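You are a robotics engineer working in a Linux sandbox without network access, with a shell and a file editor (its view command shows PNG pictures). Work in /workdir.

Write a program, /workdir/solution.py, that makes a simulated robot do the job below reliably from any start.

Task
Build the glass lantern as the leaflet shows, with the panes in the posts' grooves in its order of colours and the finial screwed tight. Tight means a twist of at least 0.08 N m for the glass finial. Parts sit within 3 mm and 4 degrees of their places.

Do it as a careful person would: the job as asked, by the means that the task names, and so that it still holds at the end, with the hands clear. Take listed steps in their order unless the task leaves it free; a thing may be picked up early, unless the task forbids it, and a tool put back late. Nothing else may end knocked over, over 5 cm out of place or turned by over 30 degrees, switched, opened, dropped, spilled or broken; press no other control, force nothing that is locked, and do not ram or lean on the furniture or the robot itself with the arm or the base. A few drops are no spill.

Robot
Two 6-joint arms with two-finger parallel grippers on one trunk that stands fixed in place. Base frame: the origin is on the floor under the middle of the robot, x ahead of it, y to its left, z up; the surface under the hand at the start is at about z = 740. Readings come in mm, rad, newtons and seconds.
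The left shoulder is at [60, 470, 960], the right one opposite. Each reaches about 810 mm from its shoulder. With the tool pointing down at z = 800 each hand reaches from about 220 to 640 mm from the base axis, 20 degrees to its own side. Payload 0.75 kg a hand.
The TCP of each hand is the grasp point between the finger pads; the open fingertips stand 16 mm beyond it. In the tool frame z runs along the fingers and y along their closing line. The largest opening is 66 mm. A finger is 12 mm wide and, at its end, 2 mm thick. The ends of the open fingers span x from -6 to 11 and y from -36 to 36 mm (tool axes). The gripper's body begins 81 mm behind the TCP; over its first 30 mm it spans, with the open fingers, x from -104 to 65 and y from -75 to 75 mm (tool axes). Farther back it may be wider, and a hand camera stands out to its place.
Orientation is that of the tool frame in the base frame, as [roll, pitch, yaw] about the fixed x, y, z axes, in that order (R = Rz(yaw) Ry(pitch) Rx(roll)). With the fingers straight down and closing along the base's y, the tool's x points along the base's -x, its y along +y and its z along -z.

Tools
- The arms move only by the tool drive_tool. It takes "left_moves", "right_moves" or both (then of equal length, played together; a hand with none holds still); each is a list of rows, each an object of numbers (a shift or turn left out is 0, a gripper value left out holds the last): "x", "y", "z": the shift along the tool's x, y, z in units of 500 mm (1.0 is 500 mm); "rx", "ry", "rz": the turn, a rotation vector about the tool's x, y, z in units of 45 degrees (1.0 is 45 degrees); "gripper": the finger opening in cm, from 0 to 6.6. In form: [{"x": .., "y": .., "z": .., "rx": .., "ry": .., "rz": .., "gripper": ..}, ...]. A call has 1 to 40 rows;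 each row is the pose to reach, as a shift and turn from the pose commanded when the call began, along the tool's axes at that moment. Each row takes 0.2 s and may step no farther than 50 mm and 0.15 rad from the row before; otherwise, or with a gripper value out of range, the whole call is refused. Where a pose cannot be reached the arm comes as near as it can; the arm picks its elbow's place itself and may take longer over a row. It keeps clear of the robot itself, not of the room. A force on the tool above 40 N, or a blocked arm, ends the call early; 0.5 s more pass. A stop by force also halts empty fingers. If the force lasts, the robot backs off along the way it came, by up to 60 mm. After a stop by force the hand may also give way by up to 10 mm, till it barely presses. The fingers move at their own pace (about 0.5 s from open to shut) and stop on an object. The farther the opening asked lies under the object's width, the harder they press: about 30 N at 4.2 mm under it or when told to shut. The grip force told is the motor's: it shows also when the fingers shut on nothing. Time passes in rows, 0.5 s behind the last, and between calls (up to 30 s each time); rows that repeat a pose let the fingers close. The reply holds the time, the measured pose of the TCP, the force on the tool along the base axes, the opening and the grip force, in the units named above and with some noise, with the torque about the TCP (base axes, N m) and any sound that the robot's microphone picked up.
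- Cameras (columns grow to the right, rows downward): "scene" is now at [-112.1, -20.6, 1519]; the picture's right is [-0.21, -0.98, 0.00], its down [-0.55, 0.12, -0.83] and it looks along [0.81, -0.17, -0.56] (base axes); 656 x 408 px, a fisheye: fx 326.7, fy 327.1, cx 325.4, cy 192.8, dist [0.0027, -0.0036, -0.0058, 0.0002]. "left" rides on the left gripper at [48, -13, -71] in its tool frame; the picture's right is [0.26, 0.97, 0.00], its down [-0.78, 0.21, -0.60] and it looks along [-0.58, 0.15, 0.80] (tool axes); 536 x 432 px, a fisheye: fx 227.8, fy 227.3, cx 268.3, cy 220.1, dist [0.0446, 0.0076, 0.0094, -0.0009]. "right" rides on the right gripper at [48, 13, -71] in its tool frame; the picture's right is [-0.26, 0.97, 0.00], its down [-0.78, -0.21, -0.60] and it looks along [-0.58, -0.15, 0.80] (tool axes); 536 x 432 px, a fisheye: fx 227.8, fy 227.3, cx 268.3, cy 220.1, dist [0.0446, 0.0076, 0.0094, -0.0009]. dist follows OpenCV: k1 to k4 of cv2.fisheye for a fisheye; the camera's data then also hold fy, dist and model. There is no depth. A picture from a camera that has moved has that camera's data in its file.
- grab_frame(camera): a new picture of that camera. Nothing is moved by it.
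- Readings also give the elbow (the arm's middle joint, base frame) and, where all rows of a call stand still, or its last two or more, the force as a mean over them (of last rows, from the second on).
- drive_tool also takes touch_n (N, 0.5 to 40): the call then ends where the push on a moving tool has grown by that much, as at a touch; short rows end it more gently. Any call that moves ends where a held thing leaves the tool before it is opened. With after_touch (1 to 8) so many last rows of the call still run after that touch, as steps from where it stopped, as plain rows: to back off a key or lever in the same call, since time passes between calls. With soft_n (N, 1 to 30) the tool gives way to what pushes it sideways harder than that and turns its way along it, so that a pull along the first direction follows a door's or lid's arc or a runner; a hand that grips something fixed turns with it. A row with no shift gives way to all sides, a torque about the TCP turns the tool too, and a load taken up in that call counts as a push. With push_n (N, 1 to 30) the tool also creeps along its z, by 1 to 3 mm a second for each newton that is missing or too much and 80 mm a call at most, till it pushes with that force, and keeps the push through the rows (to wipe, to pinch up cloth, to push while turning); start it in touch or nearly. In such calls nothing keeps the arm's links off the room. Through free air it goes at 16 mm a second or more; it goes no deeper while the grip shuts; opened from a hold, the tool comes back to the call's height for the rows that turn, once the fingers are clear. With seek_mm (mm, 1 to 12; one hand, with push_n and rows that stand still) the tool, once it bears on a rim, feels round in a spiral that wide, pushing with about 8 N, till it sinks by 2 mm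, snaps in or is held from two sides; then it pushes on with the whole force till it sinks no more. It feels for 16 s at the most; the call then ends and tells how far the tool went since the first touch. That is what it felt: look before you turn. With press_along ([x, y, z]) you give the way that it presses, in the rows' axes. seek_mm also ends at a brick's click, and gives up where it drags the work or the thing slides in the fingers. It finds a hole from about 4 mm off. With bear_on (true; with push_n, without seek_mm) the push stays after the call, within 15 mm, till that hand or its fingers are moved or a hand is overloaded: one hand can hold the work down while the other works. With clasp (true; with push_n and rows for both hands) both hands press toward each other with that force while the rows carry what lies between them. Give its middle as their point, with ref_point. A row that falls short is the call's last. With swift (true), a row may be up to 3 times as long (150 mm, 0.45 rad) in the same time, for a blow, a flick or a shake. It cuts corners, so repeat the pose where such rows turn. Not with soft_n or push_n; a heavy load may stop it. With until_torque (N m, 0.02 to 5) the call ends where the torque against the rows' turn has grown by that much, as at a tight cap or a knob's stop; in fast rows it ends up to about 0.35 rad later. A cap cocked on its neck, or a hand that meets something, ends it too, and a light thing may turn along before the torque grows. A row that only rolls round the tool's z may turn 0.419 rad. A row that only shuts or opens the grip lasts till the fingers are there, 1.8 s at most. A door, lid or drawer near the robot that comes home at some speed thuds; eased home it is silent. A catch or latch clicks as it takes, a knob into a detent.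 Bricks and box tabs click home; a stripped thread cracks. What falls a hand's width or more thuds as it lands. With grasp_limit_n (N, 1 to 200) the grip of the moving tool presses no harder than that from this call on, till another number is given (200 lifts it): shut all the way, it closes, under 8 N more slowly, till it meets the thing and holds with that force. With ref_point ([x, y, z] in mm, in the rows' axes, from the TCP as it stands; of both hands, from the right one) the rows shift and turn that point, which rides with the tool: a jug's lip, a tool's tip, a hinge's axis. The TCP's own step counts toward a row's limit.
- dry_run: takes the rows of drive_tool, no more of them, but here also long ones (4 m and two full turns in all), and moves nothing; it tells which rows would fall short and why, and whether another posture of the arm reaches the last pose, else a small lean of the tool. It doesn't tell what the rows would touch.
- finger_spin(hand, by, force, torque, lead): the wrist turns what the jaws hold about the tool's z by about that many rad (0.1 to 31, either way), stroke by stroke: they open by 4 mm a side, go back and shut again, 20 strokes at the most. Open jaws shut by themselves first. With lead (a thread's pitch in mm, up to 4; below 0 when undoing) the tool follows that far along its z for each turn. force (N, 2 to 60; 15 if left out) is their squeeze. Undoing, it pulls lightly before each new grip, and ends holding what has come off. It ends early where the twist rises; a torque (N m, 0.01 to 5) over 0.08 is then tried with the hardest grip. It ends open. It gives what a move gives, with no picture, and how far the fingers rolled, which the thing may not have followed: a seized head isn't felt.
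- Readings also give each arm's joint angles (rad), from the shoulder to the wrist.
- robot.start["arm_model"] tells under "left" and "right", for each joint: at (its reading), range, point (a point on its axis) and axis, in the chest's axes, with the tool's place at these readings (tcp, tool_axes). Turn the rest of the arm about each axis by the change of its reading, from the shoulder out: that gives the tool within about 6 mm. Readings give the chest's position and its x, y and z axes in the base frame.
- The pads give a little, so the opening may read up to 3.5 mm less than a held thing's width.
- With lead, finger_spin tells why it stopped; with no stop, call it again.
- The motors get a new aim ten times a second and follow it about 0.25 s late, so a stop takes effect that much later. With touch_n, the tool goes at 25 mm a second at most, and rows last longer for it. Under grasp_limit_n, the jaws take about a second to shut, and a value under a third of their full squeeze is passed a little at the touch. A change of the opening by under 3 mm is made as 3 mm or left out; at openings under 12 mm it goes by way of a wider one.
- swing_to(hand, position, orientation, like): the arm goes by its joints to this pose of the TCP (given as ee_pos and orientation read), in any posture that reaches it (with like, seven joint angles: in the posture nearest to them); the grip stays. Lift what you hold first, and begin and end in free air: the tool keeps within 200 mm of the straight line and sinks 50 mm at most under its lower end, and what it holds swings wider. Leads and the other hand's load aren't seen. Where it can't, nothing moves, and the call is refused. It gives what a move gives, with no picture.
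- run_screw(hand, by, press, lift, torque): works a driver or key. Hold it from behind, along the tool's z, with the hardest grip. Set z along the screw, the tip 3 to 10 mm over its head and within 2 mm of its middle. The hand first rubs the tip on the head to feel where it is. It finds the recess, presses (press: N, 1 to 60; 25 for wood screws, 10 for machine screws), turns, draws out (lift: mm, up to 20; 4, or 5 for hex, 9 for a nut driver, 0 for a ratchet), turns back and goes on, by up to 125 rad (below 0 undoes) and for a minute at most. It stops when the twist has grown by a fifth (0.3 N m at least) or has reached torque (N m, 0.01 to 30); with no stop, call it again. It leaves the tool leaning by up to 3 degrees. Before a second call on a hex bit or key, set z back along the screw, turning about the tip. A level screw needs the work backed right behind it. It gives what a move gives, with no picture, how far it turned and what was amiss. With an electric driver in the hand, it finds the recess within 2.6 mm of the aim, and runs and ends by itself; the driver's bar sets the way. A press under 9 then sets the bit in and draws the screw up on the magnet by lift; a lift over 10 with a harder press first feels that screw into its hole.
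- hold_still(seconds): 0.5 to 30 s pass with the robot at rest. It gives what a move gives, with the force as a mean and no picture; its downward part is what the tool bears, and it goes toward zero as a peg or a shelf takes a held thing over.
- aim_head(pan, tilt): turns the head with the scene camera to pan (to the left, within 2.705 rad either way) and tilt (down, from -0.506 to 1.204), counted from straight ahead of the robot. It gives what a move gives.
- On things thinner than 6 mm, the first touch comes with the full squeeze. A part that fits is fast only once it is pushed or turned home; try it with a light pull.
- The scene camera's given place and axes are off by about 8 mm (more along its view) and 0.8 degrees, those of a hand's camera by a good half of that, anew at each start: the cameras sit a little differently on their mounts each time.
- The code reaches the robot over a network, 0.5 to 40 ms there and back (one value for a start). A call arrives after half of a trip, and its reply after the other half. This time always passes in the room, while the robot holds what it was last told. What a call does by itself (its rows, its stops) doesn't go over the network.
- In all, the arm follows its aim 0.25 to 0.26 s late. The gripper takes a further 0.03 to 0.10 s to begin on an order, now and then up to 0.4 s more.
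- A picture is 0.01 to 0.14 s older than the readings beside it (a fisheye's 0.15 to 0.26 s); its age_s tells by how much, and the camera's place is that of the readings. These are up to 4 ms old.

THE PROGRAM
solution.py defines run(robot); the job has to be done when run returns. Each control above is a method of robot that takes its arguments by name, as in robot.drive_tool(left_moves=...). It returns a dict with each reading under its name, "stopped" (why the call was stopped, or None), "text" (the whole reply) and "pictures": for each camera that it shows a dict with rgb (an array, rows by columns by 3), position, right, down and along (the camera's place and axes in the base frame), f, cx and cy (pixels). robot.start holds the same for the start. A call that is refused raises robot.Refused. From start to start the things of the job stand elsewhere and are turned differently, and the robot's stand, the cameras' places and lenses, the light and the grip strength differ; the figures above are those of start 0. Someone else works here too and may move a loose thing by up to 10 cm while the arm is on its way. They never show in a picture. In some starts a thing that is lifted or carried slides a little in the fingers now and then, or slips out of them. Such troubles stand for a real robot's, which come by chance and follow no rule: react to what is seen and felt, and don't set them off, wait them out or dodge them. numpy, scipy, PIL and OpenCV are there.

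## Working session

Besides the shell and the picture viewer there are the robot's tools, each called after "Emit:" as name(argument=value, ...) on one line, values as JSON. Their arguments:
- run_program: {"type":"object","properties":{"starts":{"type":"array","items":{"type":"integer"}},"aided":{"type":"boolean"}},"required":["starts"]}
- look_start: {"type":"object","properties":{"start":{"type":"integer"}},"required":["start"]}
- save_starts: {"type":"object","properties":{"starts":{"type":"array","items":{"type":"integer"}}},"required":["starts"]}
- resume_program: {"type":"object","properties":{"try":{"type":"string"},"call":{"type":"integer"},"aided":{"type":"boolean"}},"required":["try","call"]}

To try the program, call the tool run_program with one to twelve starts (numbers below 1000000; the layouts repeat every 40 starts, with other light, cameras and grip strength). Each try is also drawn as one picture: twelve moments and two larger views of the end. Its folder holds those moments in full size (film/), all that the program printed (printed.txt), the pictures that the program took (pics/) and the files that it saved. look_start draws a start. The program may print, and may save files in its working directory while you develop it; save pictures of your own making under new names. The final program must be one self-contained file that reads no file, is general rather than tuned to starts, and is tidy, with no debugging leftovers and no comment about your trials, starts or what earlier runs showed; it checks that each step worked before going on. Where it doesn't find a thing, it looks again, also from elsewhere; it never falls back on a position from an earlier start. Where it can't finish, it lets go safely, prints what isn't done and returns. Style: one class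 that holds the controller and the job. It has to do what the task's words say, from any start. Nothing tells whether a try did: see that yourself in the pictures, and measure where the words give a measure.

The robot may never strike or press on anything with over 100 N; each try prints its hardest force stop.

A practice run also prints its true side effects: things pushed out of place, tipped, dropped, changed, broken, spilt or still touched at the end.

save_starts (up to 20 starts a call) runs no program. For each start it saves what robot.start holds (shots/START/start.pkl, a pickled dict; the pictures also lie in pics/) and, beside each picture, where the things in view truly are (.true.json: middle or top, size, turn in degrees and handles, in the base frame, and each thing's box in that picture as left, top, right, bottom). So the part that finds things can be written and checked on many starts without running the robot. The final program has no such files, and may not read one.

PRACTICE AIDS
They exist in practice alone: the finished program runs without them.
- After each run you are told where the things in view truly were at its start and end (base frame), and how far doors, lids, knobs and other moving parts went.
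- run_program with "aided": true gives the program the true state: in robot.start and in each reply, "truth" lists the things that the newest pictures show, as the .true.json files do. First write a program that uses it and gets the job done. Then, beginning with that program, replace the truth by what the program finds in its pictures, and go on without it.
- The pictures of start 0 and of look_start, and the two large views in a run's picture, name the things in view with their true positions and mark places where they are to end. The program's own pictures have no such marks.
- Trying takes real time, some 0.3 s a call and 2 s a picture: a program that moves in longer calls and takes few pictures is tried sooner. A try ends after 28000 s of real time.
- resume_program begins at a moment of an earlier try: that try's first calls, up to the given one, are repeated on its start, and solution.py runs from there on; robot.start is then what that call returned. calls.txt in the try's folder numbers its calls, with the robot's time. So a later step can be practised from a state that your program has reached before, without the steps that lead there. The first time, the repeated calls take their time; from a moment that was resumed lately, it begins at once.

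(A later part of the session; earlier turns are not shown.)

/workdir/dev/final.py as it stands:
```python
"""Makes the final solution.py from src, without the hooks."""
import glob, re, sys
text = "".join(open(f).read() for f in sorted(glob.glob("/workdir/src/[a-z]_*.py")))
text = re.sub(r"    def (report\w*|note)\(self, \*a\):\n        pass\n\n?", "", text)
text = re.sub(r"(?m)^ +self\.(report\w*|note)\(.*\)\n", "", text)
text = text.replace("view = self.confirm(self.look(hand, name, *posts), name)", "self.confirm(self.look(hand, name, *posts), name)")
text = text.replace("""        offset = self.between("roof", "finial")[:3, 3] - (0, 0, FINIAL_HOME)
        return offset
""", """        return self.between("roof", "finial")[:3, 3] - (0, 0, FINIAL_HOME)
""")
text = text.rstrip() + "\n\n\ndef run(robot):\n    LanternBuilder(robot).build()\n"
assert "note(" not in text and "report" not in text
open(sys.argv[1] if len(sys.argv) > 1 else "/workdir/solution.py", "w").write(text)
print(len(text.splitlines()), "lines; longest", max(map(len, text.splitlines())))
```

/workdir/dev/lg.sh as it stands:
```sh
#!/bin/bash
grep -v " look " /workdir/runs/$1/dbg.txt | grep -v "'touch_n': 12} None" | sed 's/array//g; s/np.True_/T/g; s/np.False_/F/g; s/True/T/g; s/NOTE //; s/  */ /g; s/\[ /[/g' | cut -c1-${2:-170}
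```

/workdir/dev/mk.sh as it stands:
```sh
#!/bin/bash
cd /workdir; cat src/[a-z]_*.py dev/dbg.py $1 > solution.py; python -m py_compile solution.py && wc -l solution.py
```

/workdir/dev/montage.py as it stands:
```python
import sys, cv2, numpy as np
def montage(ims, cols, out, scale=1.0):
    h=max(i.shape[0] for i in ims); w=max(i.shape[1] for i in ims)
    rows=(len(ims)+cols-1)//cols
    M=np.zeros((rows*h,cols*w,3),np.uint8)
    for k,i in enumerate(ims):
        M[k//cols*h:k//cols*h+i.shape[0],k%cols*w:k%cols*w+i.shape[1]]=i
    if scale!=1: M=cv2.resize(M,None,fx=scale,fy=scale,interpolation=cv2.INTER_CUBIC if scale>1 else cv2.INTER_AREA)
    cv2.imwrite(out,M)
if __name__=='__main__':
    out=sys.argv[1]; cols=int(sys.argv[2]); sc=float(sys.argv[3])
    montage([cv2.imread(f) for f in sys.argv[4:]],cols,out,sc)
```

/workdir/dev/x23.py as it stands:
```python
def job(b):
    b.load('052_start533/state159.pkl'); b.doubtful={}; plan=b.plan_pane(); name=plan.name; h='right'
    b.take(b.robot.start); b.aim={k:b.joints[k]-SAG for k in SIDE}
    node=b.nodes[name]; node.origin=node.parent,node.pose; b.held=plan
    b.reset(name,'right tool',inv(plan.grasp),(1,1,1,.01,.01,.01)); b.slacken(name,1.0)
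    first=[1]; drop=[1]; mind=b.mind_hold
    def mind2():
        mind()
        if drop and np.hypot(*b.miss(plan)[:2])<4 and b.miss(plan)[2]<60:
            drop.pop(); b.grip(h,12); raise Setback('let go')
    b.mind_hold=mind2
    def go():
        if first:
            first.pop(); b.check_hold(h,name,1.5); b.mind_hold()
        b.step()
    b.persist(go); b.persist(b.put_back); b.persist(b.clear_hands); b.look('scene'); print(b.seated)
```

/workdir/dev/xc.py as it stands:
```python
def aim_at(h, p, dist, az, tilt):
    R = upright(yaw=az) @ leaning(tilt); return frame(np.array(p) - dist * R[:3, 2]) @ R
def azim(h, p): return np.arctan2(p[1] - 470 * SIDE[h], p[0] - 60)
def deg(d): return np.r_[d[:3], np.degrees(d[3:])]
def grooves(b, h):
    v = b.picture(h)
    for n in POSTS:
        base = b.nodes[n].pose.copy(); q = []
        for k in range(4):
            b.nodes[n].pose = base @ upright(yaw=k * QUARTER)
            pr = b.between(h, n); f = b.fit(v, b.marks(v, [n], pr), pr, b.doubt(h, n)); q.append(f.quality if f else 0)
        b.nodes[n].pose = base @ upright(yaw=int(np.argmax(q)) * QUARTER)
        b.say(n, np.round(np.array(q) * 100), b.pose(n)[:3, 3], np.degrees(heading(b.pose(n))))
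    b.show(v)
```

Emit:
resume_program(try="051_start533", call=183)

```text
start 533: the program ran to its end; ended at 330 s after 10 calls; force stops 0; side effects: none; picture: runs/056_start533/film.png
truly, at the start (base frame, mm): lantern plinth middle [372.0, 15.0, 755.0], turned 58.0 degrees; grooved corner post middle [526.0, 270.0, 812.0], turned -70.0 degrees; grooved corner post middle [545.0, 218.0, 812.0], turned -70.0 degrees; grooved corner post middle [565.0, 167.0, 812.0], turned 20.0 degrees; grooved corner post middle [584.0, 115.0, 812.0], turned -160.0 degrees; teal lantern pane middle [582.0, -164.0, 802.0], turned -95.0 degrees; yellow lantern pane middle [503.0, -157.0, 802.0], turned -95.0 degrees; red lantern pane middle [569.0, -275.0, 802.0], turned -95.0 degrees; blue lantern pane middle [493.0, -268.0, 802.0], turned -95.0 degrees; battery tea light middle [401.0, -248.0, 759.0], turned -136.0 degrees; lantern roof middle [379.0, 294.0, 765.0], turned 44.0 degrees; glass finial middle [326.0, -267.0, 754.0], turned 73.0 degrees; pane stand middle [536.0, -216.0, 753.0], turned -95.0 degrees
truly, at the end (base frame, mm): lantern plinth middle [304.0, -22.0, 755.0], turned 100.0 degrees; grooved corner post middle [354.0, -56.0, 814.0], turned 100.0 degrees; grooved corner post middle [339.0, 28.0, 814.0], turned -170.0 degrees; grooved corner post middle [269.0, -71.0, 814.0], turned 10.0 degrees; grooved corner post middle [254.0, 13.0, 814.0], turned -79.0 degrees; teal lantern pane middle [582.0, -164.0, 802.0], turned -95.0 degrees; yellow lantern pane middle [503.0, -157.0, 802.0], turned -95.0 degrees; red lantern pane middle [569.0, -275.0, 802.0], turned -95.0 degrees; blue lantern pane middle [493.0, -267.0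, 802.0], turned -95.0 degrees; battery tea light middle [305.0, -21.0, 783.0], turned -139.0 degrees; lantern roof middle [379.0, 294.0, 765.0], turned 44.0 degrees; glass finial middle [326.0, -267.0, 754.0], turned 73.0 degrees
Setback: the pane 1 has slid too far in the fingers
^^^^^^^^^^^^^^^^^^^^^^^^^^^^^^^^^^^^^^^^^^^^^^^^^^^^^^^^^^^
AttributeError: Can't get local object 'job.<locals>.mind2'
```

```bash
cd /workdir; python dev/final.py; dev/lg.sh 055_start533 150 | head -8;  dev/lg.sh 056_start533 170 | grep -v "hold pane" | sed -n '14,70p'
```

```text
1930 lines; longest 126
[160 318s] jump pane 1 [1.6 -5.2 -22.3 -2.9 -1.5 -0.4] 0.79 1.0 0.7 0.95 F [0.1 -0.1 -2.4]
[160 318s] hold pane 1 24.3 0.04 F [0.1 -0.1 -2.4]
[161 318s] REPLY drive_tool {'touch_n': 8} None | right joints allow a turn about the tool's z of: [4.363, -1.571]
[161 320s] back [1.5 -4.5 9. -0.8 -0.1 -0.2] F [-3.3 -1.8 -0.8]
[163 324s] SETBACK the pane 1 has slid too far in the fingers F [-0.1 -1. -2.1]
[169 330s] DUMP 169
[169 330s] PLAN pane 1 glaze right 0.54 0.3 [43. -0. 24.] F
[177 340s] pick pane 1 [-0.1 -0.6 -1.2 -0.2 0.4 0.1] F [0.8 -0.3 0.2]
 ~~~~~~^^
 File "solution.py", line 2050, in go
 b.step()
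 ~~~~~~^^
 File "solution.py", line 2009, in step
 if not s.held: s.dump()
 ~~~~~~^^
 File "solution.py", line 2007, in dump
 pickle.dump({k: {a: SimpleNamespace(**{**vars(n), 'shape': None}) for a, n in v.items()} if k == 'nodes' else v for k, v in vars(s).items() if k not in ('robot', 'f', 'r
 ~~~~~~~~~~~^^^^^^^^^^^^^^^^^^^^^^^^^^^^^^^^^^^^^^^^^^^^^^^^^^^^^^^^^^^^^^^^^^^^^^^^^^^^^^^^^^^^^^^^^^^^^^^^^^^^^^^^^^^^^^^^^^^^^^^^^^^^^^^^^^^^^^^^^^^^^^^^^^^^^^^^^^^^^^
AttributeError: Can't get local object 'job.<locals>.mind2'
```

```bash
cd /workdir; sed -i 's/    b.mind_hold=mind2/    b.mind_hold=mind2; b.dump=lambda: None/' dev/x23.py; dev/mk.sh "dev/xc.py dev/x23.py"
```

```text
2051 solution.py
```

Emit:
resume_program(try="051_start533", call=183)

```text
start 533: the program ran to its end; ended at 441 s after 84 calls; force stops 0; side effects: none; picture: runs/057_start533/film.png
truly, at the start (base frame, mm): lantern plinth middle [372.0, 15.0, 755.0], turned 58.0 degrees; grooved corner post middle [526.0, 270.0, 812.0], turned -70.0 degrees; grooved corner post middle [545.0, 218.0, 812.0], turned -70.0 degrees; grooved corner post middle [565.0, 167.0, 812.0], turned 20.0 degrees; grooved corner post middle [584.0, 115.0, 812.0], turned -160.0 degrees; teal lantern pane middle [582.0, -164.0, 802.0], turned -95.0 degrees; yellow lantern pane middle [503.0, -157.0, 802.0], turned -95.0 degrees; red lantern pane middle [569.0, -275.0, 802.0], turned -95.0 degrees; blue lantern pane middle [493.0, -268.0, 802.0], turned -95.0 degrees; battery tea light middle [401.0, -248.0, 759.0], turned -136.0 degrees; lantern roof middle [379.0, 294.0, 765.0], turned 44.0 degrees; glass finial middle [326.0, -267.0, 754.0], turned 73.0 degrees; pane stand middle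 [536.0, -216.0, 753.0], turned -95.0 degrees
truly, at the end (base frame, mm): lantern plinth middle [307.0, -21.0, 755.0], turned 100.0 degrees; grooved corner post middle [357.0, -56.0, 814.0], turned 100.0 degrees; grooved corner post middle [342.0, 29.0, 814.0], turned -171.0 degrees; grooved corner post middle [272.0, -70.0, 814.0], turned 10.0 degrees; grooved corner post middle [258.0, 14.0, 814.0], turned -80.0 degrees; teal lantern pane middle [582.0, -164.0, 802.0], turned -95.0 degrees; yellow lantern pane middle [503.0, -157.0, 802.0], turned -95.0 degrees; red lantern pane middle [569.0, -275.0, 802.0], turned -95.0 degrees; blue lantern pane middle [349.0, -15.0, 820.0], turned -80.0 degrees; battery tea light middle [307.0, -20.0, 783.0], turned -139.0 degrees; lantern roof middle [379.0, 294.0, 765.0], turned 44.0 degrees; glass finial middle [326.0, -267.0, 754.0], turned 73.0 degrees
Setback: the pane 1 has slid too far in the fingers
Setback: let go
{'post 0', 'tea light', 'post 2', 'pane 1', 'post 1', 'post 3'}
```

```bash
cd /workdir; python dev/final.py; dev/lg.sh 057_start533 190 | grep -v "hold pane" | sed -n '14,70p'
```

```text
1930 lines; longest 126
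[194 365s] go (38.5, 0, 24, 0) [1.4 -1.9 92.4 -0.1 -0.3 -0.1] [-43.1 42.7] [T, T, T] F [2.2 2.2 -0.8]
[196 368s] go (38.5, 0, 40, 0) [-0.2 -1. 75.5 -0.1 0.1 -0.3] [-43.4 42.5] [T, T, T] F [-0.2 1.9 0.7]
[199 372s] SETBACK let go F [1.2 0.7 0.1]
[200 373s] DROP pane 1 [342.5 -14.4 812. ] F [0.1 1.3 0.4]
[206 381s] search pane 1 (487,-267,747) 0.56 (308,-63,764) 0.69 (343,-14,764) 1.45 (294,22,764) 0.00 (258,-28,764) 0.67
[206 381s] PLAN pane 1 glaze right 0.54 0.3 [43. -0. 24.] F
[214 392s] pick pane 1 [0.1 0.5 1.3 0.1 0.6 -0.2] F [1.5 2.7 -0.6]
[215 394s] width 3.4 24.1 F [0.4 2. -0.1]
[219 401s] ease [2.5 5.5] [2.5 8.2] F [-1.7 -2.6 -2.5]
[221 403s] go (28, 0, -8, 0.2) [9.6 -0.4 132. -0. -11.5 -0.4] [-44. 42.3] [T, T, T] F [2.9 3.2 -1.1]
[223 405s] go (28, 0, 8, 0.2) [8.8 1.4 117. -0.1 -11.8 -0.3] [-43.8 42.5] [T, T, T] F [0.2 -0.2 0.3]
[225 410s] go (44, 0, 8, 0.17) [-6.5 2.4 112. 0.4 -9.7 0.4] [-48.6 42.4] [T, T, T] F [-1.6 -1.8 -0.8]
[227 414s] go (38.5, 0, 11, 0) [-0.9 0.2 104.3 0. 0.1 -0.1] [-44. 42.2] [T, T, T] F [-1.8 -3.4 -3.2]
[229 419s] go (38.5, 0, 20, 0) [3.1 -0.8 96.8 -0.3 -0.6 -0.1] [-43.9 45.2] [T, T, T] F [-1.4 -2. -0.7]
[231 420s] go (38.5, 0, 24, 0) [1.1 -0.9 91. -0.1 -0.2 0.1] [-43.6 44.2] [T, T, T] F [-1.1 0.1 -0.6]
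[233 422s] go (38.5, 0, 40, 0) [-1.2 -0.4 74.7 -0.2 0. -0.6] [-44.4 44.2] [T, T, T] F [0.1 0.4 0. ]
[235 425s] go (38.5, 0, 65, 0) [0.6 0.7 50.4 0.2 -0.1 0.1] [-43.9 44. ] [T, T, T] F [-0.4 0.4 -0.7]
[236 430s] home [-0.2 0.3 -0.1 0.1 -0.1 -0.1] F [-0.2 0.7 2.7]
[239 433s] seated pane 1 [-0.3 0.7 -0.3 0.1 -0. -0.3] F [-0.5 -0.4 -0.5]
```

```bash
cd /workdir; cp solution.py tmp/final_058.py; L=""; for s in 532 534 536 543; do P=runs/051_start$s/pics; F=$(ls $P | grep png); last=$(echo "$F" | grep scene | tail -1); prev=$(echo "$F" | grep -B1 $last | head -1); first=$(echo "$F" | grep scene | sed -n 2p); echo $s $(echo "$F" | grep scene) prev $prev total $(echo "$F" | tail -1); L="$L $P/$first $P/$prev $P/$last"; done; python dev/montage.py tmp/m1.png 3 0.8 $L
```

```text
532 000_scene.png 005_scene.png 037_scene.png 072_scene.png prev 066_right.png total 476_left.png
534 000_scene.png 005_scene.png 428_scene.png prev 424_right.png total 527_right.png
536 000_scene.png 005_scene.png 385_scene.png prev 380_left.png total 544_right.png
543 000_scene.png 005_scene.png 386_scene.png prev 382_right.png total 479_right.png
```

View /workdir/tmp/m1.png

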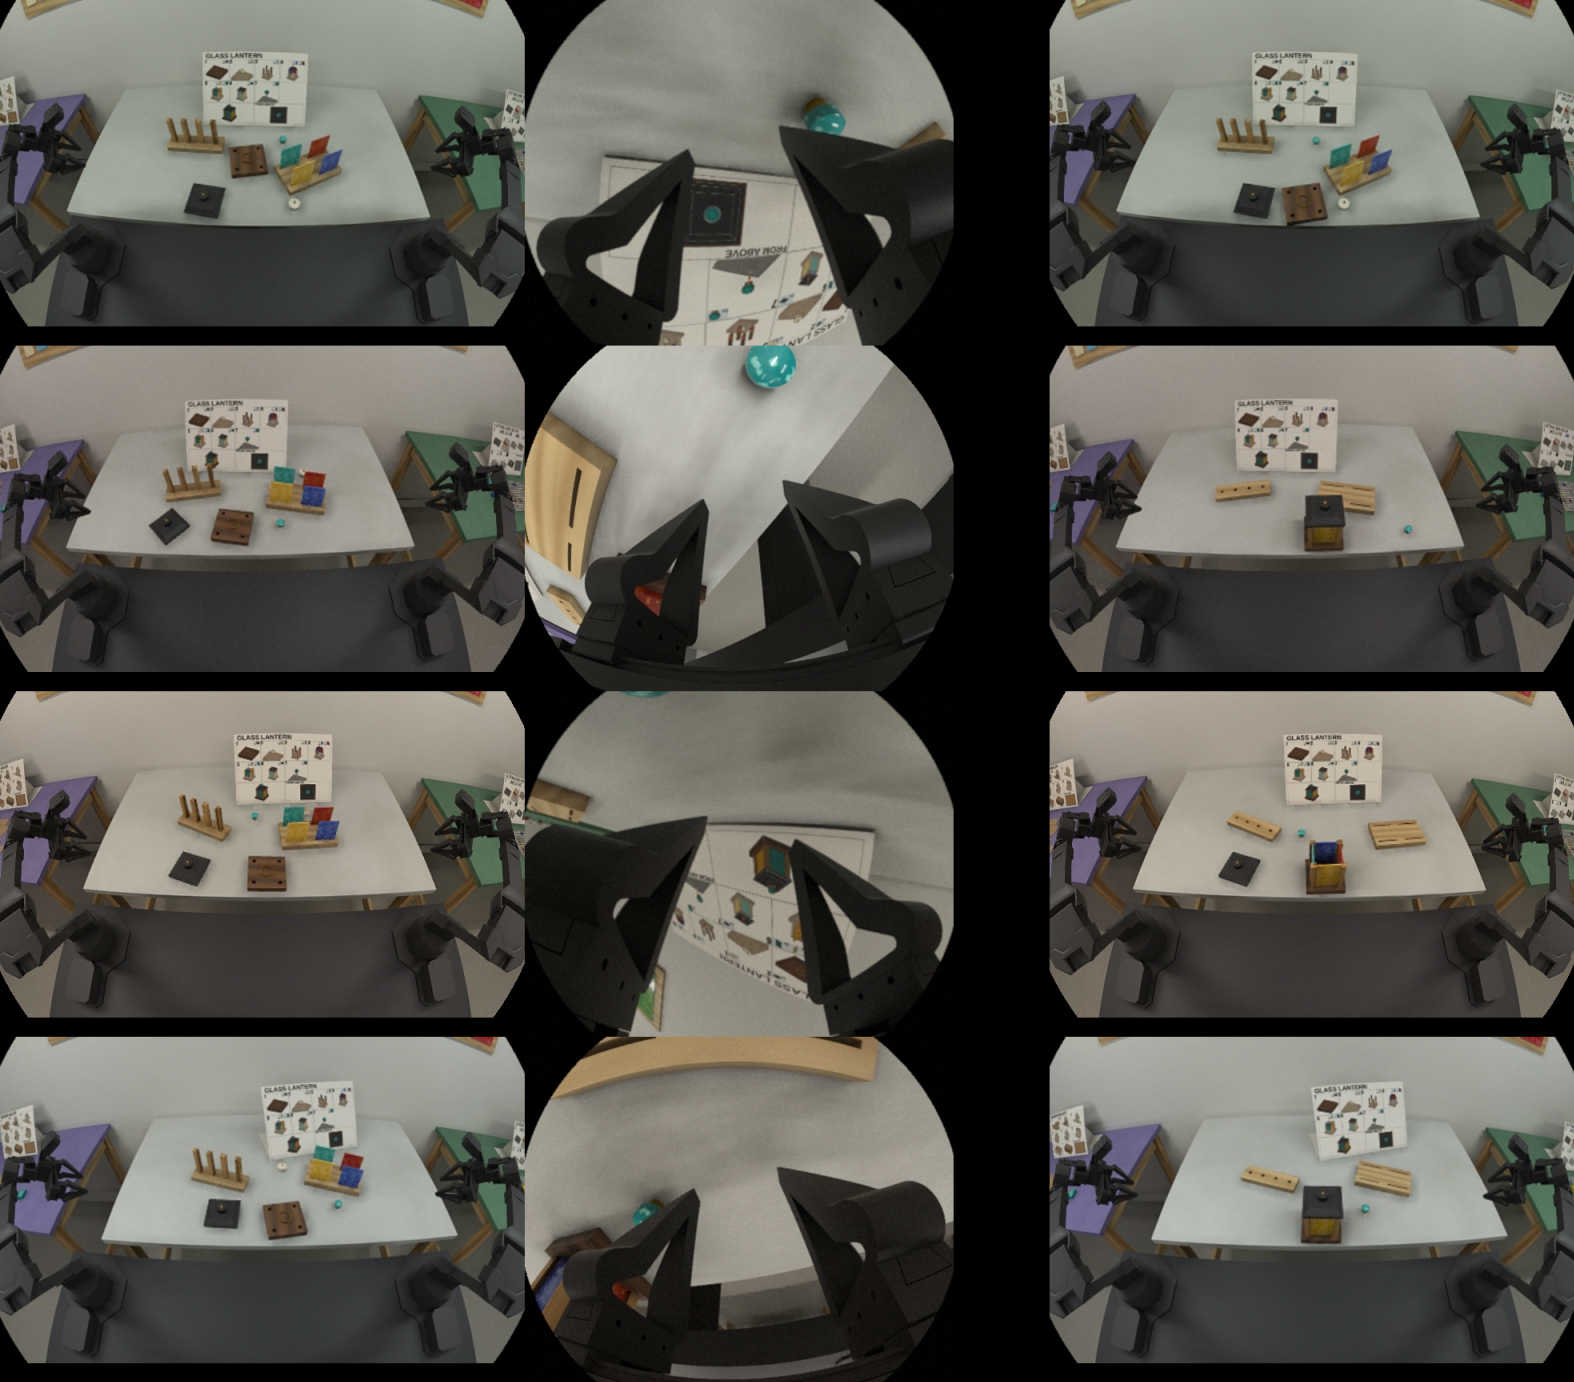

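Emit:
run_program(starts=[544,545,546,547,548,549,550,551,552,553,554,555])

```text
start 544: the program ran to its end; ended at 734 s after 432 calls; force stops 0; side effects: none; picture: runs/058_start544/film.png
truly, at the start (base frame, mm): lantern plinth middle [498.0, 50.0, 755.0], turned -177.0 degrees; grooved corner post middle [517.0, 369.0, 812.0], turned -107.0 degrees; grooved corner post middle [501.0, 317.0, 812.0], turned -107.0 degrees; grooved corner post middle [485.0, 264.0, 812.0], turned -17.0 degrees; grooved corner post middle [469.0, 212.0, 812.0], turned 163.0 degrees; teal lantern pane middle [511.0, -157.0, 802.0], turned -115.0 degrees; yellow lantern pane middle [438.0, -123.0, 802.0], turned -115.0 degrees; red lantern pane middle [461.0, -257.0, 802.0], turned -115.0 degrees; blue lantern pane middle [391.0, -225.0, 802.0], turned -115.0 degrees; battery tea light middle [300.0, -61.0, 759.0], turned 36.0 degrees; lantern roof middle [336.0, 143.0, 765.0], turned 174.0 degrees; glass finial middle [394.0, -25.0, 754.0], turned -1.0 degrees; pane stand middle [449.0, -190.0, 753.0], turned -115.0 degrees; post stand middle [493.0, 290.0, 751.0], turned -107.0 degrees
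truly, at the end (base frame, mm): lantern plinth middle [314.0, -27.0, 755.0], turned -180.0 degrees; grooved corner post middle [271.0, 16.0, 814.0], turned -91.0 degrees; grooved corner post middle [271.0, -70.0, 814.0], turned -1.0 degrees; grooved corner post middle [357.0, -70.0, 814.0], turned 89.0 degrees; teal lantern pane middle [314.0, -71.0, 820.0], turned 180.0 degrees; blue lantern pane middle [271.0, -27.0, 820.0], turned -90.0 degrees; lantern roof middle [314.0, -27.0, 896.0], turned 179.0 degrees; glass finial middle [314.0, -27.0, 929.0], turned -111.0 degrees; post stand middle [490.0, 291.0, 751.0], turned -107.0 degrees
The lantern is built.

start 545: the program ran to its end; ended at 789 s after 472 calls; force stops 0; side effects: none; picture: runs/058_start545/film.png
truly, at the start (base frame, mm): lantern plinth middle [449.0, -4.0, 755.0], turned -87.0 degrees; grooved corner post middle [595.0, 307.0, 812.0], turned -112.0 degrees; grooved corner post middle [574.0, 256.0, 812.0], turned -112.0 degrees; grooved corner post middle [554.0, 205.0, 812.0], turned -22.0 degrees; grooved corner post middle [533.0, 154.0, 812.0], turned 158.0 degrees; teal lantern pane middle [457.0, -188.0, 802.0], turned -65.0 degrees; yellow lantern pane middle [385.0, -222.0, 802.0], turned -65.0 degrees; red lantern pane middle [502.0, -291.0, 802.0], turned -65.0 degrees; blue lantern pane middle [433.0, -323.0, 802.0], turned -65.0 degrees; battery tea light middle [337.0, -10.0, 759.0], turned -171.0 degrees; lantern roof middle [363.0, 164.0, 765.0], turned -84.0 degrees; glass finial middle [584.0, 34.0, 754.0], turned 58.0 degrees; pane stand middle [444.0, -256.0, 753.0], turned -65.0 degrees
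truly, at the end (base frame, mm): lantern plinth middle [356.0, -49.0, 755.0], turned -90.0 degrees; grooved corner post middle [314.0, -5.0, 814.0], turned -92.0 degrees; grooved corner post middle [400.0, -6.0, 814.0], turned 179.0 degrees; grooved corner post middle [313.0, -91.0, 814.0], turned -1.0 degrees; grooved corner post middle [399.0, -92.0, 814.0], turned 89.0 degrees; teal lantern pane middle [357.0, -92.0, 820.0], turned 0.0 degrees; blue lantern pane middle [314.0, -48.0, 820.0], turned -91.0 degrees; lantern roof middle [357.0, -49.0, 896.0], turned -2.0 degrees; glass finial middle [357.0, -49.0, 929.0], turned -87.0 degrees; pane stand middle [443.0, -256.0, 753.0], turned -65.0 degrees
Setback: the tea light is not seen where it should be
The lantern is built.

start 546: the program ran to its end; ended at 786 s after 471 calls; force stops 0; side effects: none; picture: runs/058_start546/film.png
truly, at the start (base frame, mm): lantern plinth middle [379.0, -94.0, 755.0], turned -69.0 degrees; grooved corner post middle [603.0, 333.0, 812.0], turned -87.0 degrees; grooved corner post middle [606.0, 278.0, 812.0], turned -87.0 degrees; grooved corner post middle [609.0, 224.0, 812.0], turned 3.0 degrees; grooved corner post middle [611.0, 169.0, 812.0], turned -177.0 degrees; teal lantern pane middle [602.0, -178.0, 802.0], turned -89.0 degrees; yellow lantern pane middle [522.0, -180.0, 802.0], turned -89.0 degrees; red lantern pane middle [602.0, -290.0, 802.0], turned -89.0 degrees; blue lantern pane middle [525.0, -292.0, 802.0], turned -89.0 degrees; battery tea light middle [439.0, -259.0, 759.0], turned -156.0 degrees; lantern roof middle [413.0, 130.0, 765.0], turned 53.0 degrees; glass finial middle [618.0, -58.0, 754.0], turned -95.0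 degrees; pane stand middle [562.0, -235.0, 753.0], turned -89.0 degrees
truly, at the end (base frame, mm): lantern plinth middle [349.0, -49.0, 755.0], turned -90.0 degrees; grooved corner post middle [392.0, -6.0, 814.0], turned 179.0 degrees; grooved corner post middle [306.0, -6.0, 814.0], turned -91.0 degrees; grooved corner post middle [306.0, -92.0, 814.0], turned -1.0 degrees; grooved corner post middle [392.0, -92.0, 814.0], turned 90.0 degrees; yellow lantern pane middle [306.0, -50.0, 820.0], turned -90.0 degrees; red lantern pane middle [349.0, -92.0, 820.0], turned 180.0 degrees; lantern roof middle [349.0, -49.0, 896.0], turned 89.0 degrees; glass finial middle [349.0, -49.0, 929.0], turned 116.0 degrees
Setback: the plinth is not seen where it should be
The lantern is built.

start 547: the program ran to its end; ended at 737 s after 440 calls; force stops 0; side effects: none; picture: runs/058_start547/film.png
truly, at the start (base frame, mm): lantern plinth middle [369.0, 158.0, 755.0], turned 144.0 degrees; grooved corner post middle [547.0, 467.0, 812.0], turned -114.0 degrees; grooved corner post middle [524.0, 417.0, 812.0], turned -114.0 degrees; grooved corner post middle [501.0, 367.0, 812.0], turned -24.0 degrees; grooved corner post middle [478.0, 317.0, 812.0], turned 156.0 degrees; teal lantern pane middle [545.0, -50.0, 802.0], turned -117.0 degrees; yellow lantern pane middle [474.0, -13.0, 802.0], turned -117.0 degrees; red lantern pane middle [491.0, -148.0, 802.0], turned -117.0 degrees; blue lantern pane middle [423.0, -113.0, 802.0], turned -117.0 degrees; battery tea light middle [496.0, 117.0, 759.0], turned 87.0 degrees; lantern roof middle [319.0, 364.0, 765.0], turned 160.0 degrees; glass finial middle [345.0, -33.0, 754.0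], turned 79.0 degrees; post stand middle [513.0, 392.0, 751.0], turned -114.0 degrees; pane stand middle [483.0, -81.0, 753.0], turned -117.0 degrees
truly, at the end (base frame, mm): lantern plinth middle [307.0, -24.0, 755.0], turned -179.0 degrees; grooved corner post middle [350.0, -66.0, 815.0], turned 91.0 degrees; grooved corner post middle [263.0, 18.0, 815.0], turned -90.0 degrees; grooved corner post middle [264.0, -68.0, 814.0], turned 0.0 degrees; yellow lantern pane middle [264.0, -25.0, 820.0], turned -90.0 degrees; red lantern pane middle [307.0, -67.0, 820.0], turned -179.0 degrees; lantern roof middle [307.0, -24.0, 897.0], turned 180.0 degrees; glass finial middle [307.0, -24.0, 929.0], turned -63.0 degrees; post stand middle [512.0, 392.0, 751.0], turned -115.0 degrees
The lantern is built.

start 548: the program ran to its end; ended at 700 s after 427 calls; force stops 0; side effects: none; picture: runs/058_start548/film.png
truly, at the start (base frame, mm): lantern plinth middle [602.0, 101.0, 755.0], turned -58.0 degrees; grooved corner post middle [591.0, 439.0, 812.0], turned -102.0 degrees; grooved corner post middle [579.0, 385.0, 812.0], turned -102.0 degrees; grooved corner post middle [568.0, 331.0, 812.0], turned -12.0 degrees; grooved corner post middle [556.0, 278.0, 812.0], turned 168.0 degrees; teal lantern pane middle [631.0, -132.0, 802.0], turned -120.0 degrees; yellow lantern pane middle [562.0, -92.0, 802.0], turned -120.0 degrees; red lantern pane middle [572.0, -227.0, 802.0], turned -120.0 degrees; blue lantern pane middle [506.0, -188.0, 802.0], turned -120.0 degrees; battery tea light middle [395.0, -144.0, 759.0], turned 105.0 degrees; lantern roof middle [430.0, 295.0, 765.0], turned 105.0 degrees; glass finial middle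 [438.0, 173.0, 754.0], turned 59.0 degrees; pane stand middle [567.0, -159.0, 753.0], turned -120.0 degrees
truly, at the end (base frame, mm): lantern plinth middle [350.0, 28.0, 755.0], turned 8.0 degrees; grooved corner post middle [301.0, 64.0, 814.0], turned -83.0 degrees; grooved corner post middle [313.0, -21.0, 814.0], turned 7.0 degrees; grooved corner post middle [398.0, -9.0, 814.0], turned 98.0 degrees; yellow lantern pane middle [307.0, 22.0, 820.0], turned -83.0 degrees; red lantern pane middle [355.0, -15.0, 820.0], turned -173.0 degrees; lantern roof middle [350.0, 28.0, 896.0], turned 97.0 degrees; glass finial middle [350.0, 28.0, 929.0], turned 168.0 degrees; post stand middle [570.0, 359.0, 751.0], turned -102.0 degrees
Setback: stopped in row 15 (left hand): the held thing left the tool; the commanded pose is now the measured one
The lantern is built.

start 549: the program ran to its end; ended at 834 s after 481 calls; force stops 0; side effects: none; picture: runs/058_start549/film.png
truly, at the start (base frame, mm): lantern plinth middle [383.0, 64.0, 755.0], turned -108.0 degrees; grooved corner post middle [588.0, 374.0, 812.0], turned -81.0 degrees; grooved corner post middle [597.0, 320.0, 812.0], turned -81.0 degrees; grooved corner post middle [606.0, 266.0, 812.0], turned 9.0 degrees; grooved corner post middle [615.0, 211.0, 812.0], turned -171.0 degrees; teal lantern pane middle [595.0, -34.0, 802.0], turned -91.0 degrees; yellow lantern pane middle [515.0, -33.0, 802.0], turned -91.0 degrees; red lantern pane middle [590.0, -146.0, 802.0], turned -91.0 degrees; blue lantern pane middle [514.0, -145.0, 802.0], turned -91.0 degrees; battery tea light middle [437.0, -173.0, 759.0], turned 58.0 degrees; lantern roof middle [395.0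, 338.0, 765.0], turned 55.0 degrees; glass finial middle [547.0, 58.0, 754.0], turned 126.0 degrees; post stand middle [602.0, 293.0, 751.0], turned -81.0 degrees; pane stand middle [552.0, -89.0, 753.0], turned -91.0 degrees; lantern leaflet middle [788.0, 6.0, 873.0], turned -96.0 degrees
truly, at the end (base frame, mm): lantern plinth middle [364.0, -51.0, 755.0], turned -90.0 degrees; grooved corner post middle [321.0, -8.0, 815.0], turned -91.0 degrees; grooved corner post middle [406.0, -8.0, 815.0], turned 180.0 degrees; grooved corner post middle [321.0, -94.0, 814.0], turned -2.0 degrees; grooved corner post middle [407.0, -94.0, 814.0], turned 90.0 degrees; yellow lantern pane middle [321.0, -52.0, 820.0], turned -90.0 degrees; red lantern pane middle [364.0, -94.0, 820.0], turned 0.0 degrees; lantern roof middle [364.0, -52.0, 896.0], turned 89.0 degrees; glass finial middle [364.0, -52.0, 929.0], turned -11.0 degrees
The lantern is built.

start 550: the program ran to its end; ended at 930 s after 531 calls; force stops 0; side effects: none; picture: runs/058_start550/film.png
truly, at the start (base frame, mm): lantern plinth middle [400.0, 74.0, 755.0], turned 3.0 degrees; grooved corner post middle [595.0, 374.0, 812.0], turned -85.0 degrees; grooved corner post middle [599.0, 319.0, 812.0], turned -85.0 degrees; grooved corner post middle [604.0, 264.0, 812.0], turned 5.0 degrees; grooved corner post middle [608.0, 209.0, 812.0], turned -175.0 degrees; teal lantern pane middle [492.0, -112.0, 802.0], turned -62.0 degrees; yellow lantern pane middle [421.0, -150.0, 802.0], turned -62.0 degrees; red lantern pane middle [542.0, -212.0, 802.0], turned -62.0 degrees; blue lantern pane middle [475.0, -248.0, 802.0], turned -62.0 degrees; battery tea light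 middle [557.0, 74.0, 759.0], turned -12.0 degrees; lantern roof middle [454.0, 265.0, 765.0], turned -57.0 degrees; glass finial middle [333.0, -200.0, 754.0], turned 55.0 degrees; pane stand middle [482.0, -181.0, 753.0], turned -62.0 degrees; post stand middle [601.0, 291.0, 751.0], turned -85.0 degrees
truly, at the end (base frame, mm): lantern plinth middle [360.0, 34.0, 755.0], turned 9.0 degrees; grooved corner post middle [310.0, 70.0, 814.0], turned -83.0 degrees; grooved corner post middle [324.0, -15.0, 814.0], turned 9.0 degrees; grooved corner post middle [409.0, -1.0, 814.0], turned 99.0 degrees; teal lantern pane middle [366.0, -8.0, 820.0], turned -171.0 degrees; blue lantern pane middle [317.0, 27.0, 820.0], turned -81.0 degrees; lantern roof middle [360.0, 34.0, 896.0], turned -82.0 degrees; glass finial middle [360.0, 34.0, 929.0], turned 163.0 degrees
Setback: stopped in row 8 (left hand): the held thing left the tool; the commanded pose is now the measured one
Setback: the hand cannot bring the pane 0 to its seat
The lantern is built.

start 551: the program ran to its end; ended at 765 s after 440 calls; force stops 0; side effects: none; picture: runs/058_start551/film.png
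truly, at the start (base frame, mm): lantern plinth middle [338.0, 235.0, 755.0], turned 168.0 degrees; grooved corner post middle [506.0, 483.0, 812.0], turned -99.0 degrees; grooved corner post middle [497.0, 428.0, 812.0], turned -99.0 degrees; grooved corner post middle [489.0, 374.0, 812.0], turned -9.0 degrees; grooved corner post middle [480.0, 320.0, 812.0], turned 171.0 degrees; teal lantern pane middle [449.0, -58.0, 802.0], turned -98.0 degrees; yellow lantern pane middle [370.0, -47.0, 802.0], turned -98.0 degrees; red lantern pane middle [431.0, -168.0, 802.0], turned -98.0 degrees; blue lantern pane middle [355.0, -158.0, 802.0], turned -98.0 degrees; battery tea light middle [526.0, 150.0, 759.0], turned 59.0 degrees; lantern roof middle [316.0, 447.0, 765.0], turned 92.0 degrees; glass finial middle [545.0, -163.0, 754.0], turned -150.0 degrees; pane stand middle [401.0, -108.0, 753.0], turned -98.0 degrees; post stand middle [493.0, 401.0, 751.0], turned -99.0 degrees; lantern leaflet middle [713.0, 66.0, 873.0], turned -89.0 degrees
truly, at the end (base frame, mm): lantern plinth middle [287.0, -30.0, 755.0], turned -180.0 degrees; grooved corner post middle [244.0, 13.0, 815.0], turned -91.0 degrees; grooved corner post middle [329.0, -73.0, 814.0], turned 89.0 degrees; grooved corner post middle [244.0, -73.0, 814.0], turned -2.0 degrees; yellow lantern pane middle [244.0, -30.0, 820.0], turned -90.0 degrees; red lantern pane middle [287.0, -73.0, 820.0], turned -180.0 degrees; lantern roof middle [287.0, -30.0, 896.0], turned -92.0 degrees; glass finial middle [287.0, -30.0, 929.0], turned 71.0 degrees; post stand middle [492.0, 401.0, 751.0], turned -100.0 degrees
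The lantern is built.

start 552: the program ran to its end; ended at 727 s after 440 calls; force stops 0; side effects: none; picture: runs/058_start552/film.png
truly, at the start (base frame, mm): lantern plinth middle [400.0, 51.0, 755.0], turned -94.0 degrees; grooved corner post middle [606.0, 245.0, 812.0], turned -101.0 degrees; grooved corner post middle [596.0, 191.0, 812.0], turned -101.0 degrees; grooved corner post middle [586.0, 137.0, 812.0], turned -11.0 degrees; grooved corner post middle [576.0, 83.0, 812.0], turned 169.0 degrees; teal lantern pane middle [573.0, -202.0, 802.0], turned -117.0 degrees; yellow lantern pane middle [501.0, -166.0, 802.0], turned -117.0 degrees; red lantern pane middle [518.0, -300.0, 802.0], turned -117.0 degrees; blue lantern pane middle [450.0, -265.0, 802.0], turned -117.0 degrees; battery tea light middle [362.0, -231.0, 759.0], turned -13.0 degrees; lantern roof middle [430.0, 243.0, 765.0], turned -86.0 degrees; glass finial middle [397.0, -72.0, 754.0], turned -135.0 degrees; pane stand middle [510.0, -233.0, 753.0], turned -117.0 degrees
truly, at the end (base frame, mm): lantern plinth middle [366.0, -52.0, 755.0], turned -102.0 degrees; grooved corner post middle [334.0, -1.0, 814.0], turned -104.0 degrees; grooved corner post middle [417.0, -20.0, 814.0], turned 166.0 degrees; grooved corner post middle [315.0, -84.0, 815.0], turned -12.0 degrees; grooved corner post middle [399.0, -103.0, 814.0], turned 76.0 degrees; teal lantern pane middle [375.0, -10.0, 820.0], turned 166.0 degrees; yellow lantern pane middle [324.0, -42.0, 820.0], turned -103.0 degrees; red lantern pane middle [356.0, -94.0, 820.0], turned 167.0 degrees; lantern roof middle [366.0, -52.0, 896.0], turned -14.0 degrees; glass finial middle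 [366.0, -52.0, 929.0], turned 108.0 degrees
Setback: the finial is not seen where it should be
The lantern is built.

start 553: the program ran to its end; ended at 775 s after 468 calls; force stops 0; side effects: none; picture: runs/058_start553/film.png
truly, at the start (base frame, mm): lantern plinth middle [407.0, 50.0, 755.0], turned -168.0 degrees; grooved corner post middle [627.0, 292.0, 812.0], turned -92.0 degrees; grooved corner post middle [626.0, 237.0, 812.0], turned -92.0 degrees; grooved corner post middle [625.0, 182.0, 812.0], turned -2.0 degrees; grooved corner post middle [623.0, 127.0, 812.0], turned 178.0 degrees; teal lantern pane middle [582.0, -114.0, 802.0], turned -90.0 degrees; yellow lantern pane middle [502.0, -114.0, 802.0], turned -90.0 degrees; red lantern pane middle [578.0, -226.0, 802.0], turned -90.0 degrees; blue lantern pane middle [502.0, -226.0, 802.0], turned -90.0 degrees; battery tea light middle [390.0, -188.0, 759.0], turned 150.0 degrees; lantern roof middle [441.0, 277.0, 765.0], turned 33.0 degrees; glass finial middle [517.0, -12.0, 754.0], turned -91.0 degrees; pane stand middle [540.0, -170.0, 753.0], turned -90.0 degrees; post stand middle [625.0, 210.0, 751.0], turned -92.0 degrees
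truly, at the end (base frame, mm): lantern plinth middle [365.0, -37.0, 755.0], turned 178.0 degrees; grooved corner post middle [410.0, 5.0, 814.0], turned 178.0 degrees; grooved corner post middle [324.0, 8.0, 814.0], turned -93.0 degrees; grooved corner post middle [321.0, -78.0, 814.0], turned -4.0 degrees; grooved corner post middle [407.0, -81.0, 814.0], turned 88.0 degrees; yellow lantern pane middle [322.0, -35.0, 820.0], turned -92.0 degrees; red lantern pane middle [363.0, -80.0, 820.0], turned 177.0 degrees; lantern roof middle [366.0, -37.0, 896.0], turned 87.0 degrees; glass finial middle [366.0, -37.0, 929.0], turned 74.0 degrees
The lantern is built.

start 554: the program ran to its end; ended at 673 s after 400 calls; force stops 0; side effects: none; picture: runs/058_start554/film.png
truly, at the start (base frame, mm): lantern plinth middle [407.0, 33.0, 755.0], turned 23.0 degrees; grooved corner post middle [572.0, 330.0, 812.0], turned -91.0 degrees; grooved corner post middle [570.0, 275.0, 812.0], turned -91.0 degrees; grooved corner post middle [569.0, 220.0, 812.0], turned -1.0 degrees; grooved corner post middle [568.0, 165.0, 812.0], turned 179.0 degrees; teal lantern pane middle [462.0, -124.0, 802.0], turned -78.0 degrees; yellow lantern pane middle [384.0, -140.0, 802.0], turned -78.0 degrees; red lantern pane middle [482.0, -234.0, 802.0], turned -78.0 degrees; blue lantern pane middle [407.0, -250.0, 802.0], turned -78.0 degrees; battery tea light middle [552.0, 30.0, 759.0], turned -65.0 degrees; lantern roof middle [378.0, 323.0, 765.0], turned -20.0 degrees; glass finial middle [277.0, -144.0, 754.0], turned -180.0 degrees; pane stand middle [433.0, -187.0, 753.0], turned -78.0 degrees; post stand middle [570.0, 247.0, 751.0], turned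 -91.0 degrees
truly, at the end (base frame, mm): lantern plinth middle [316.0, 12.0, 755.0], turned 11.0 degrees; grooved corner post middle [266.0, 46.0, 814.0], turned -80.0 degrees; grooved corner post middle [282.0, -38.0, 814.0], turned 10.0 degrees; grooved corner post middle [367.0, -22.0, 814.0], turned 101.0 degrees; teal lantern pane middle [324.0, -30.0, 820.0], turned -169.0 degrees; blue lantern pane middle [274.0, 3.0, 820.0], turned -79.0 degrees; lantern roof middle [316.0, 12.0, 896.0], turned 10.0 degrees; glass finial middle [316.0, 12.0, 929.0], turned 11.0 degrees; pane stand middle [433.0, -187.0, 753.0], turned -78.0 degrees
The lantern is built.

start 555: the program ran to its end; ended at 730 s after 438 calls; force stops 0; side effects: none; picture: runs/058_start555/film.png
truly, at the start (base frame, mm): lantern plinth middle [373.0, 154.0, 755.0], turned 4.0 degrees; grooved corner post middle [553.0, 315.0, 812.0], turned -95.0 degrees; grooved corner post middle [548.0, 260.0, 812.0], turned -95.0 degrees; grooved corner post middle [543.0, 206.0, 812.0], turned -5.0 degrees; grooved corner post middle [539.0, 151.0, 812.0], turned 175.0 degrees; teal lantern pane middle [586.0, -42.0, 802.0], turned -89.0 degrees; yellow lantern pane middle [506.0, -43.0, 802.0], turned -89.0 degrees; red lantern pane middle [584.0, -154.0, 802.0], turned -89.0 degrees; blue lantern pane middle [507.0, -155.0, 802.0], turned -89.0 degrees; battery tea light middle [300.0, -168.0, 759.0], turned -155.0 degrees; lantern roof middle [339.0, 336.0, 765.0], turned -123.0 degrees; glass finial middle [436.0, -53.0, 754.0], turned -50.0 degrees
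truly, at the end (base frame, mm): lantern plinth middle [301.0, -33.0, 755.0], turned 10.0 degrees; grooved corner post middle [336.0, 16.0, 814.0], turned -171.0 degrees; grooved corner post middle [251.0, 1.0, 814.0], turned -82.0 degrees; grooved corner post middle [267.0, -83.0, 814.0], turned 9.0 degrees; grooved corner post middle [351.0, -68.0, 814.0], turned 100.0 degrees; red lantern pane middle [259.0, -41.0, 820.0], turned -80.0 degrees; blue lantern pane middle [308.0, -76.0, 820.0], turned -171.0 degrees; lantern roof middle [301.0, -33.0, 896.0], turned -81.0 degrees; glass finial middle [301.0, -33.0, 929.0], turned -176.0 degrees
The lantern is built.
```

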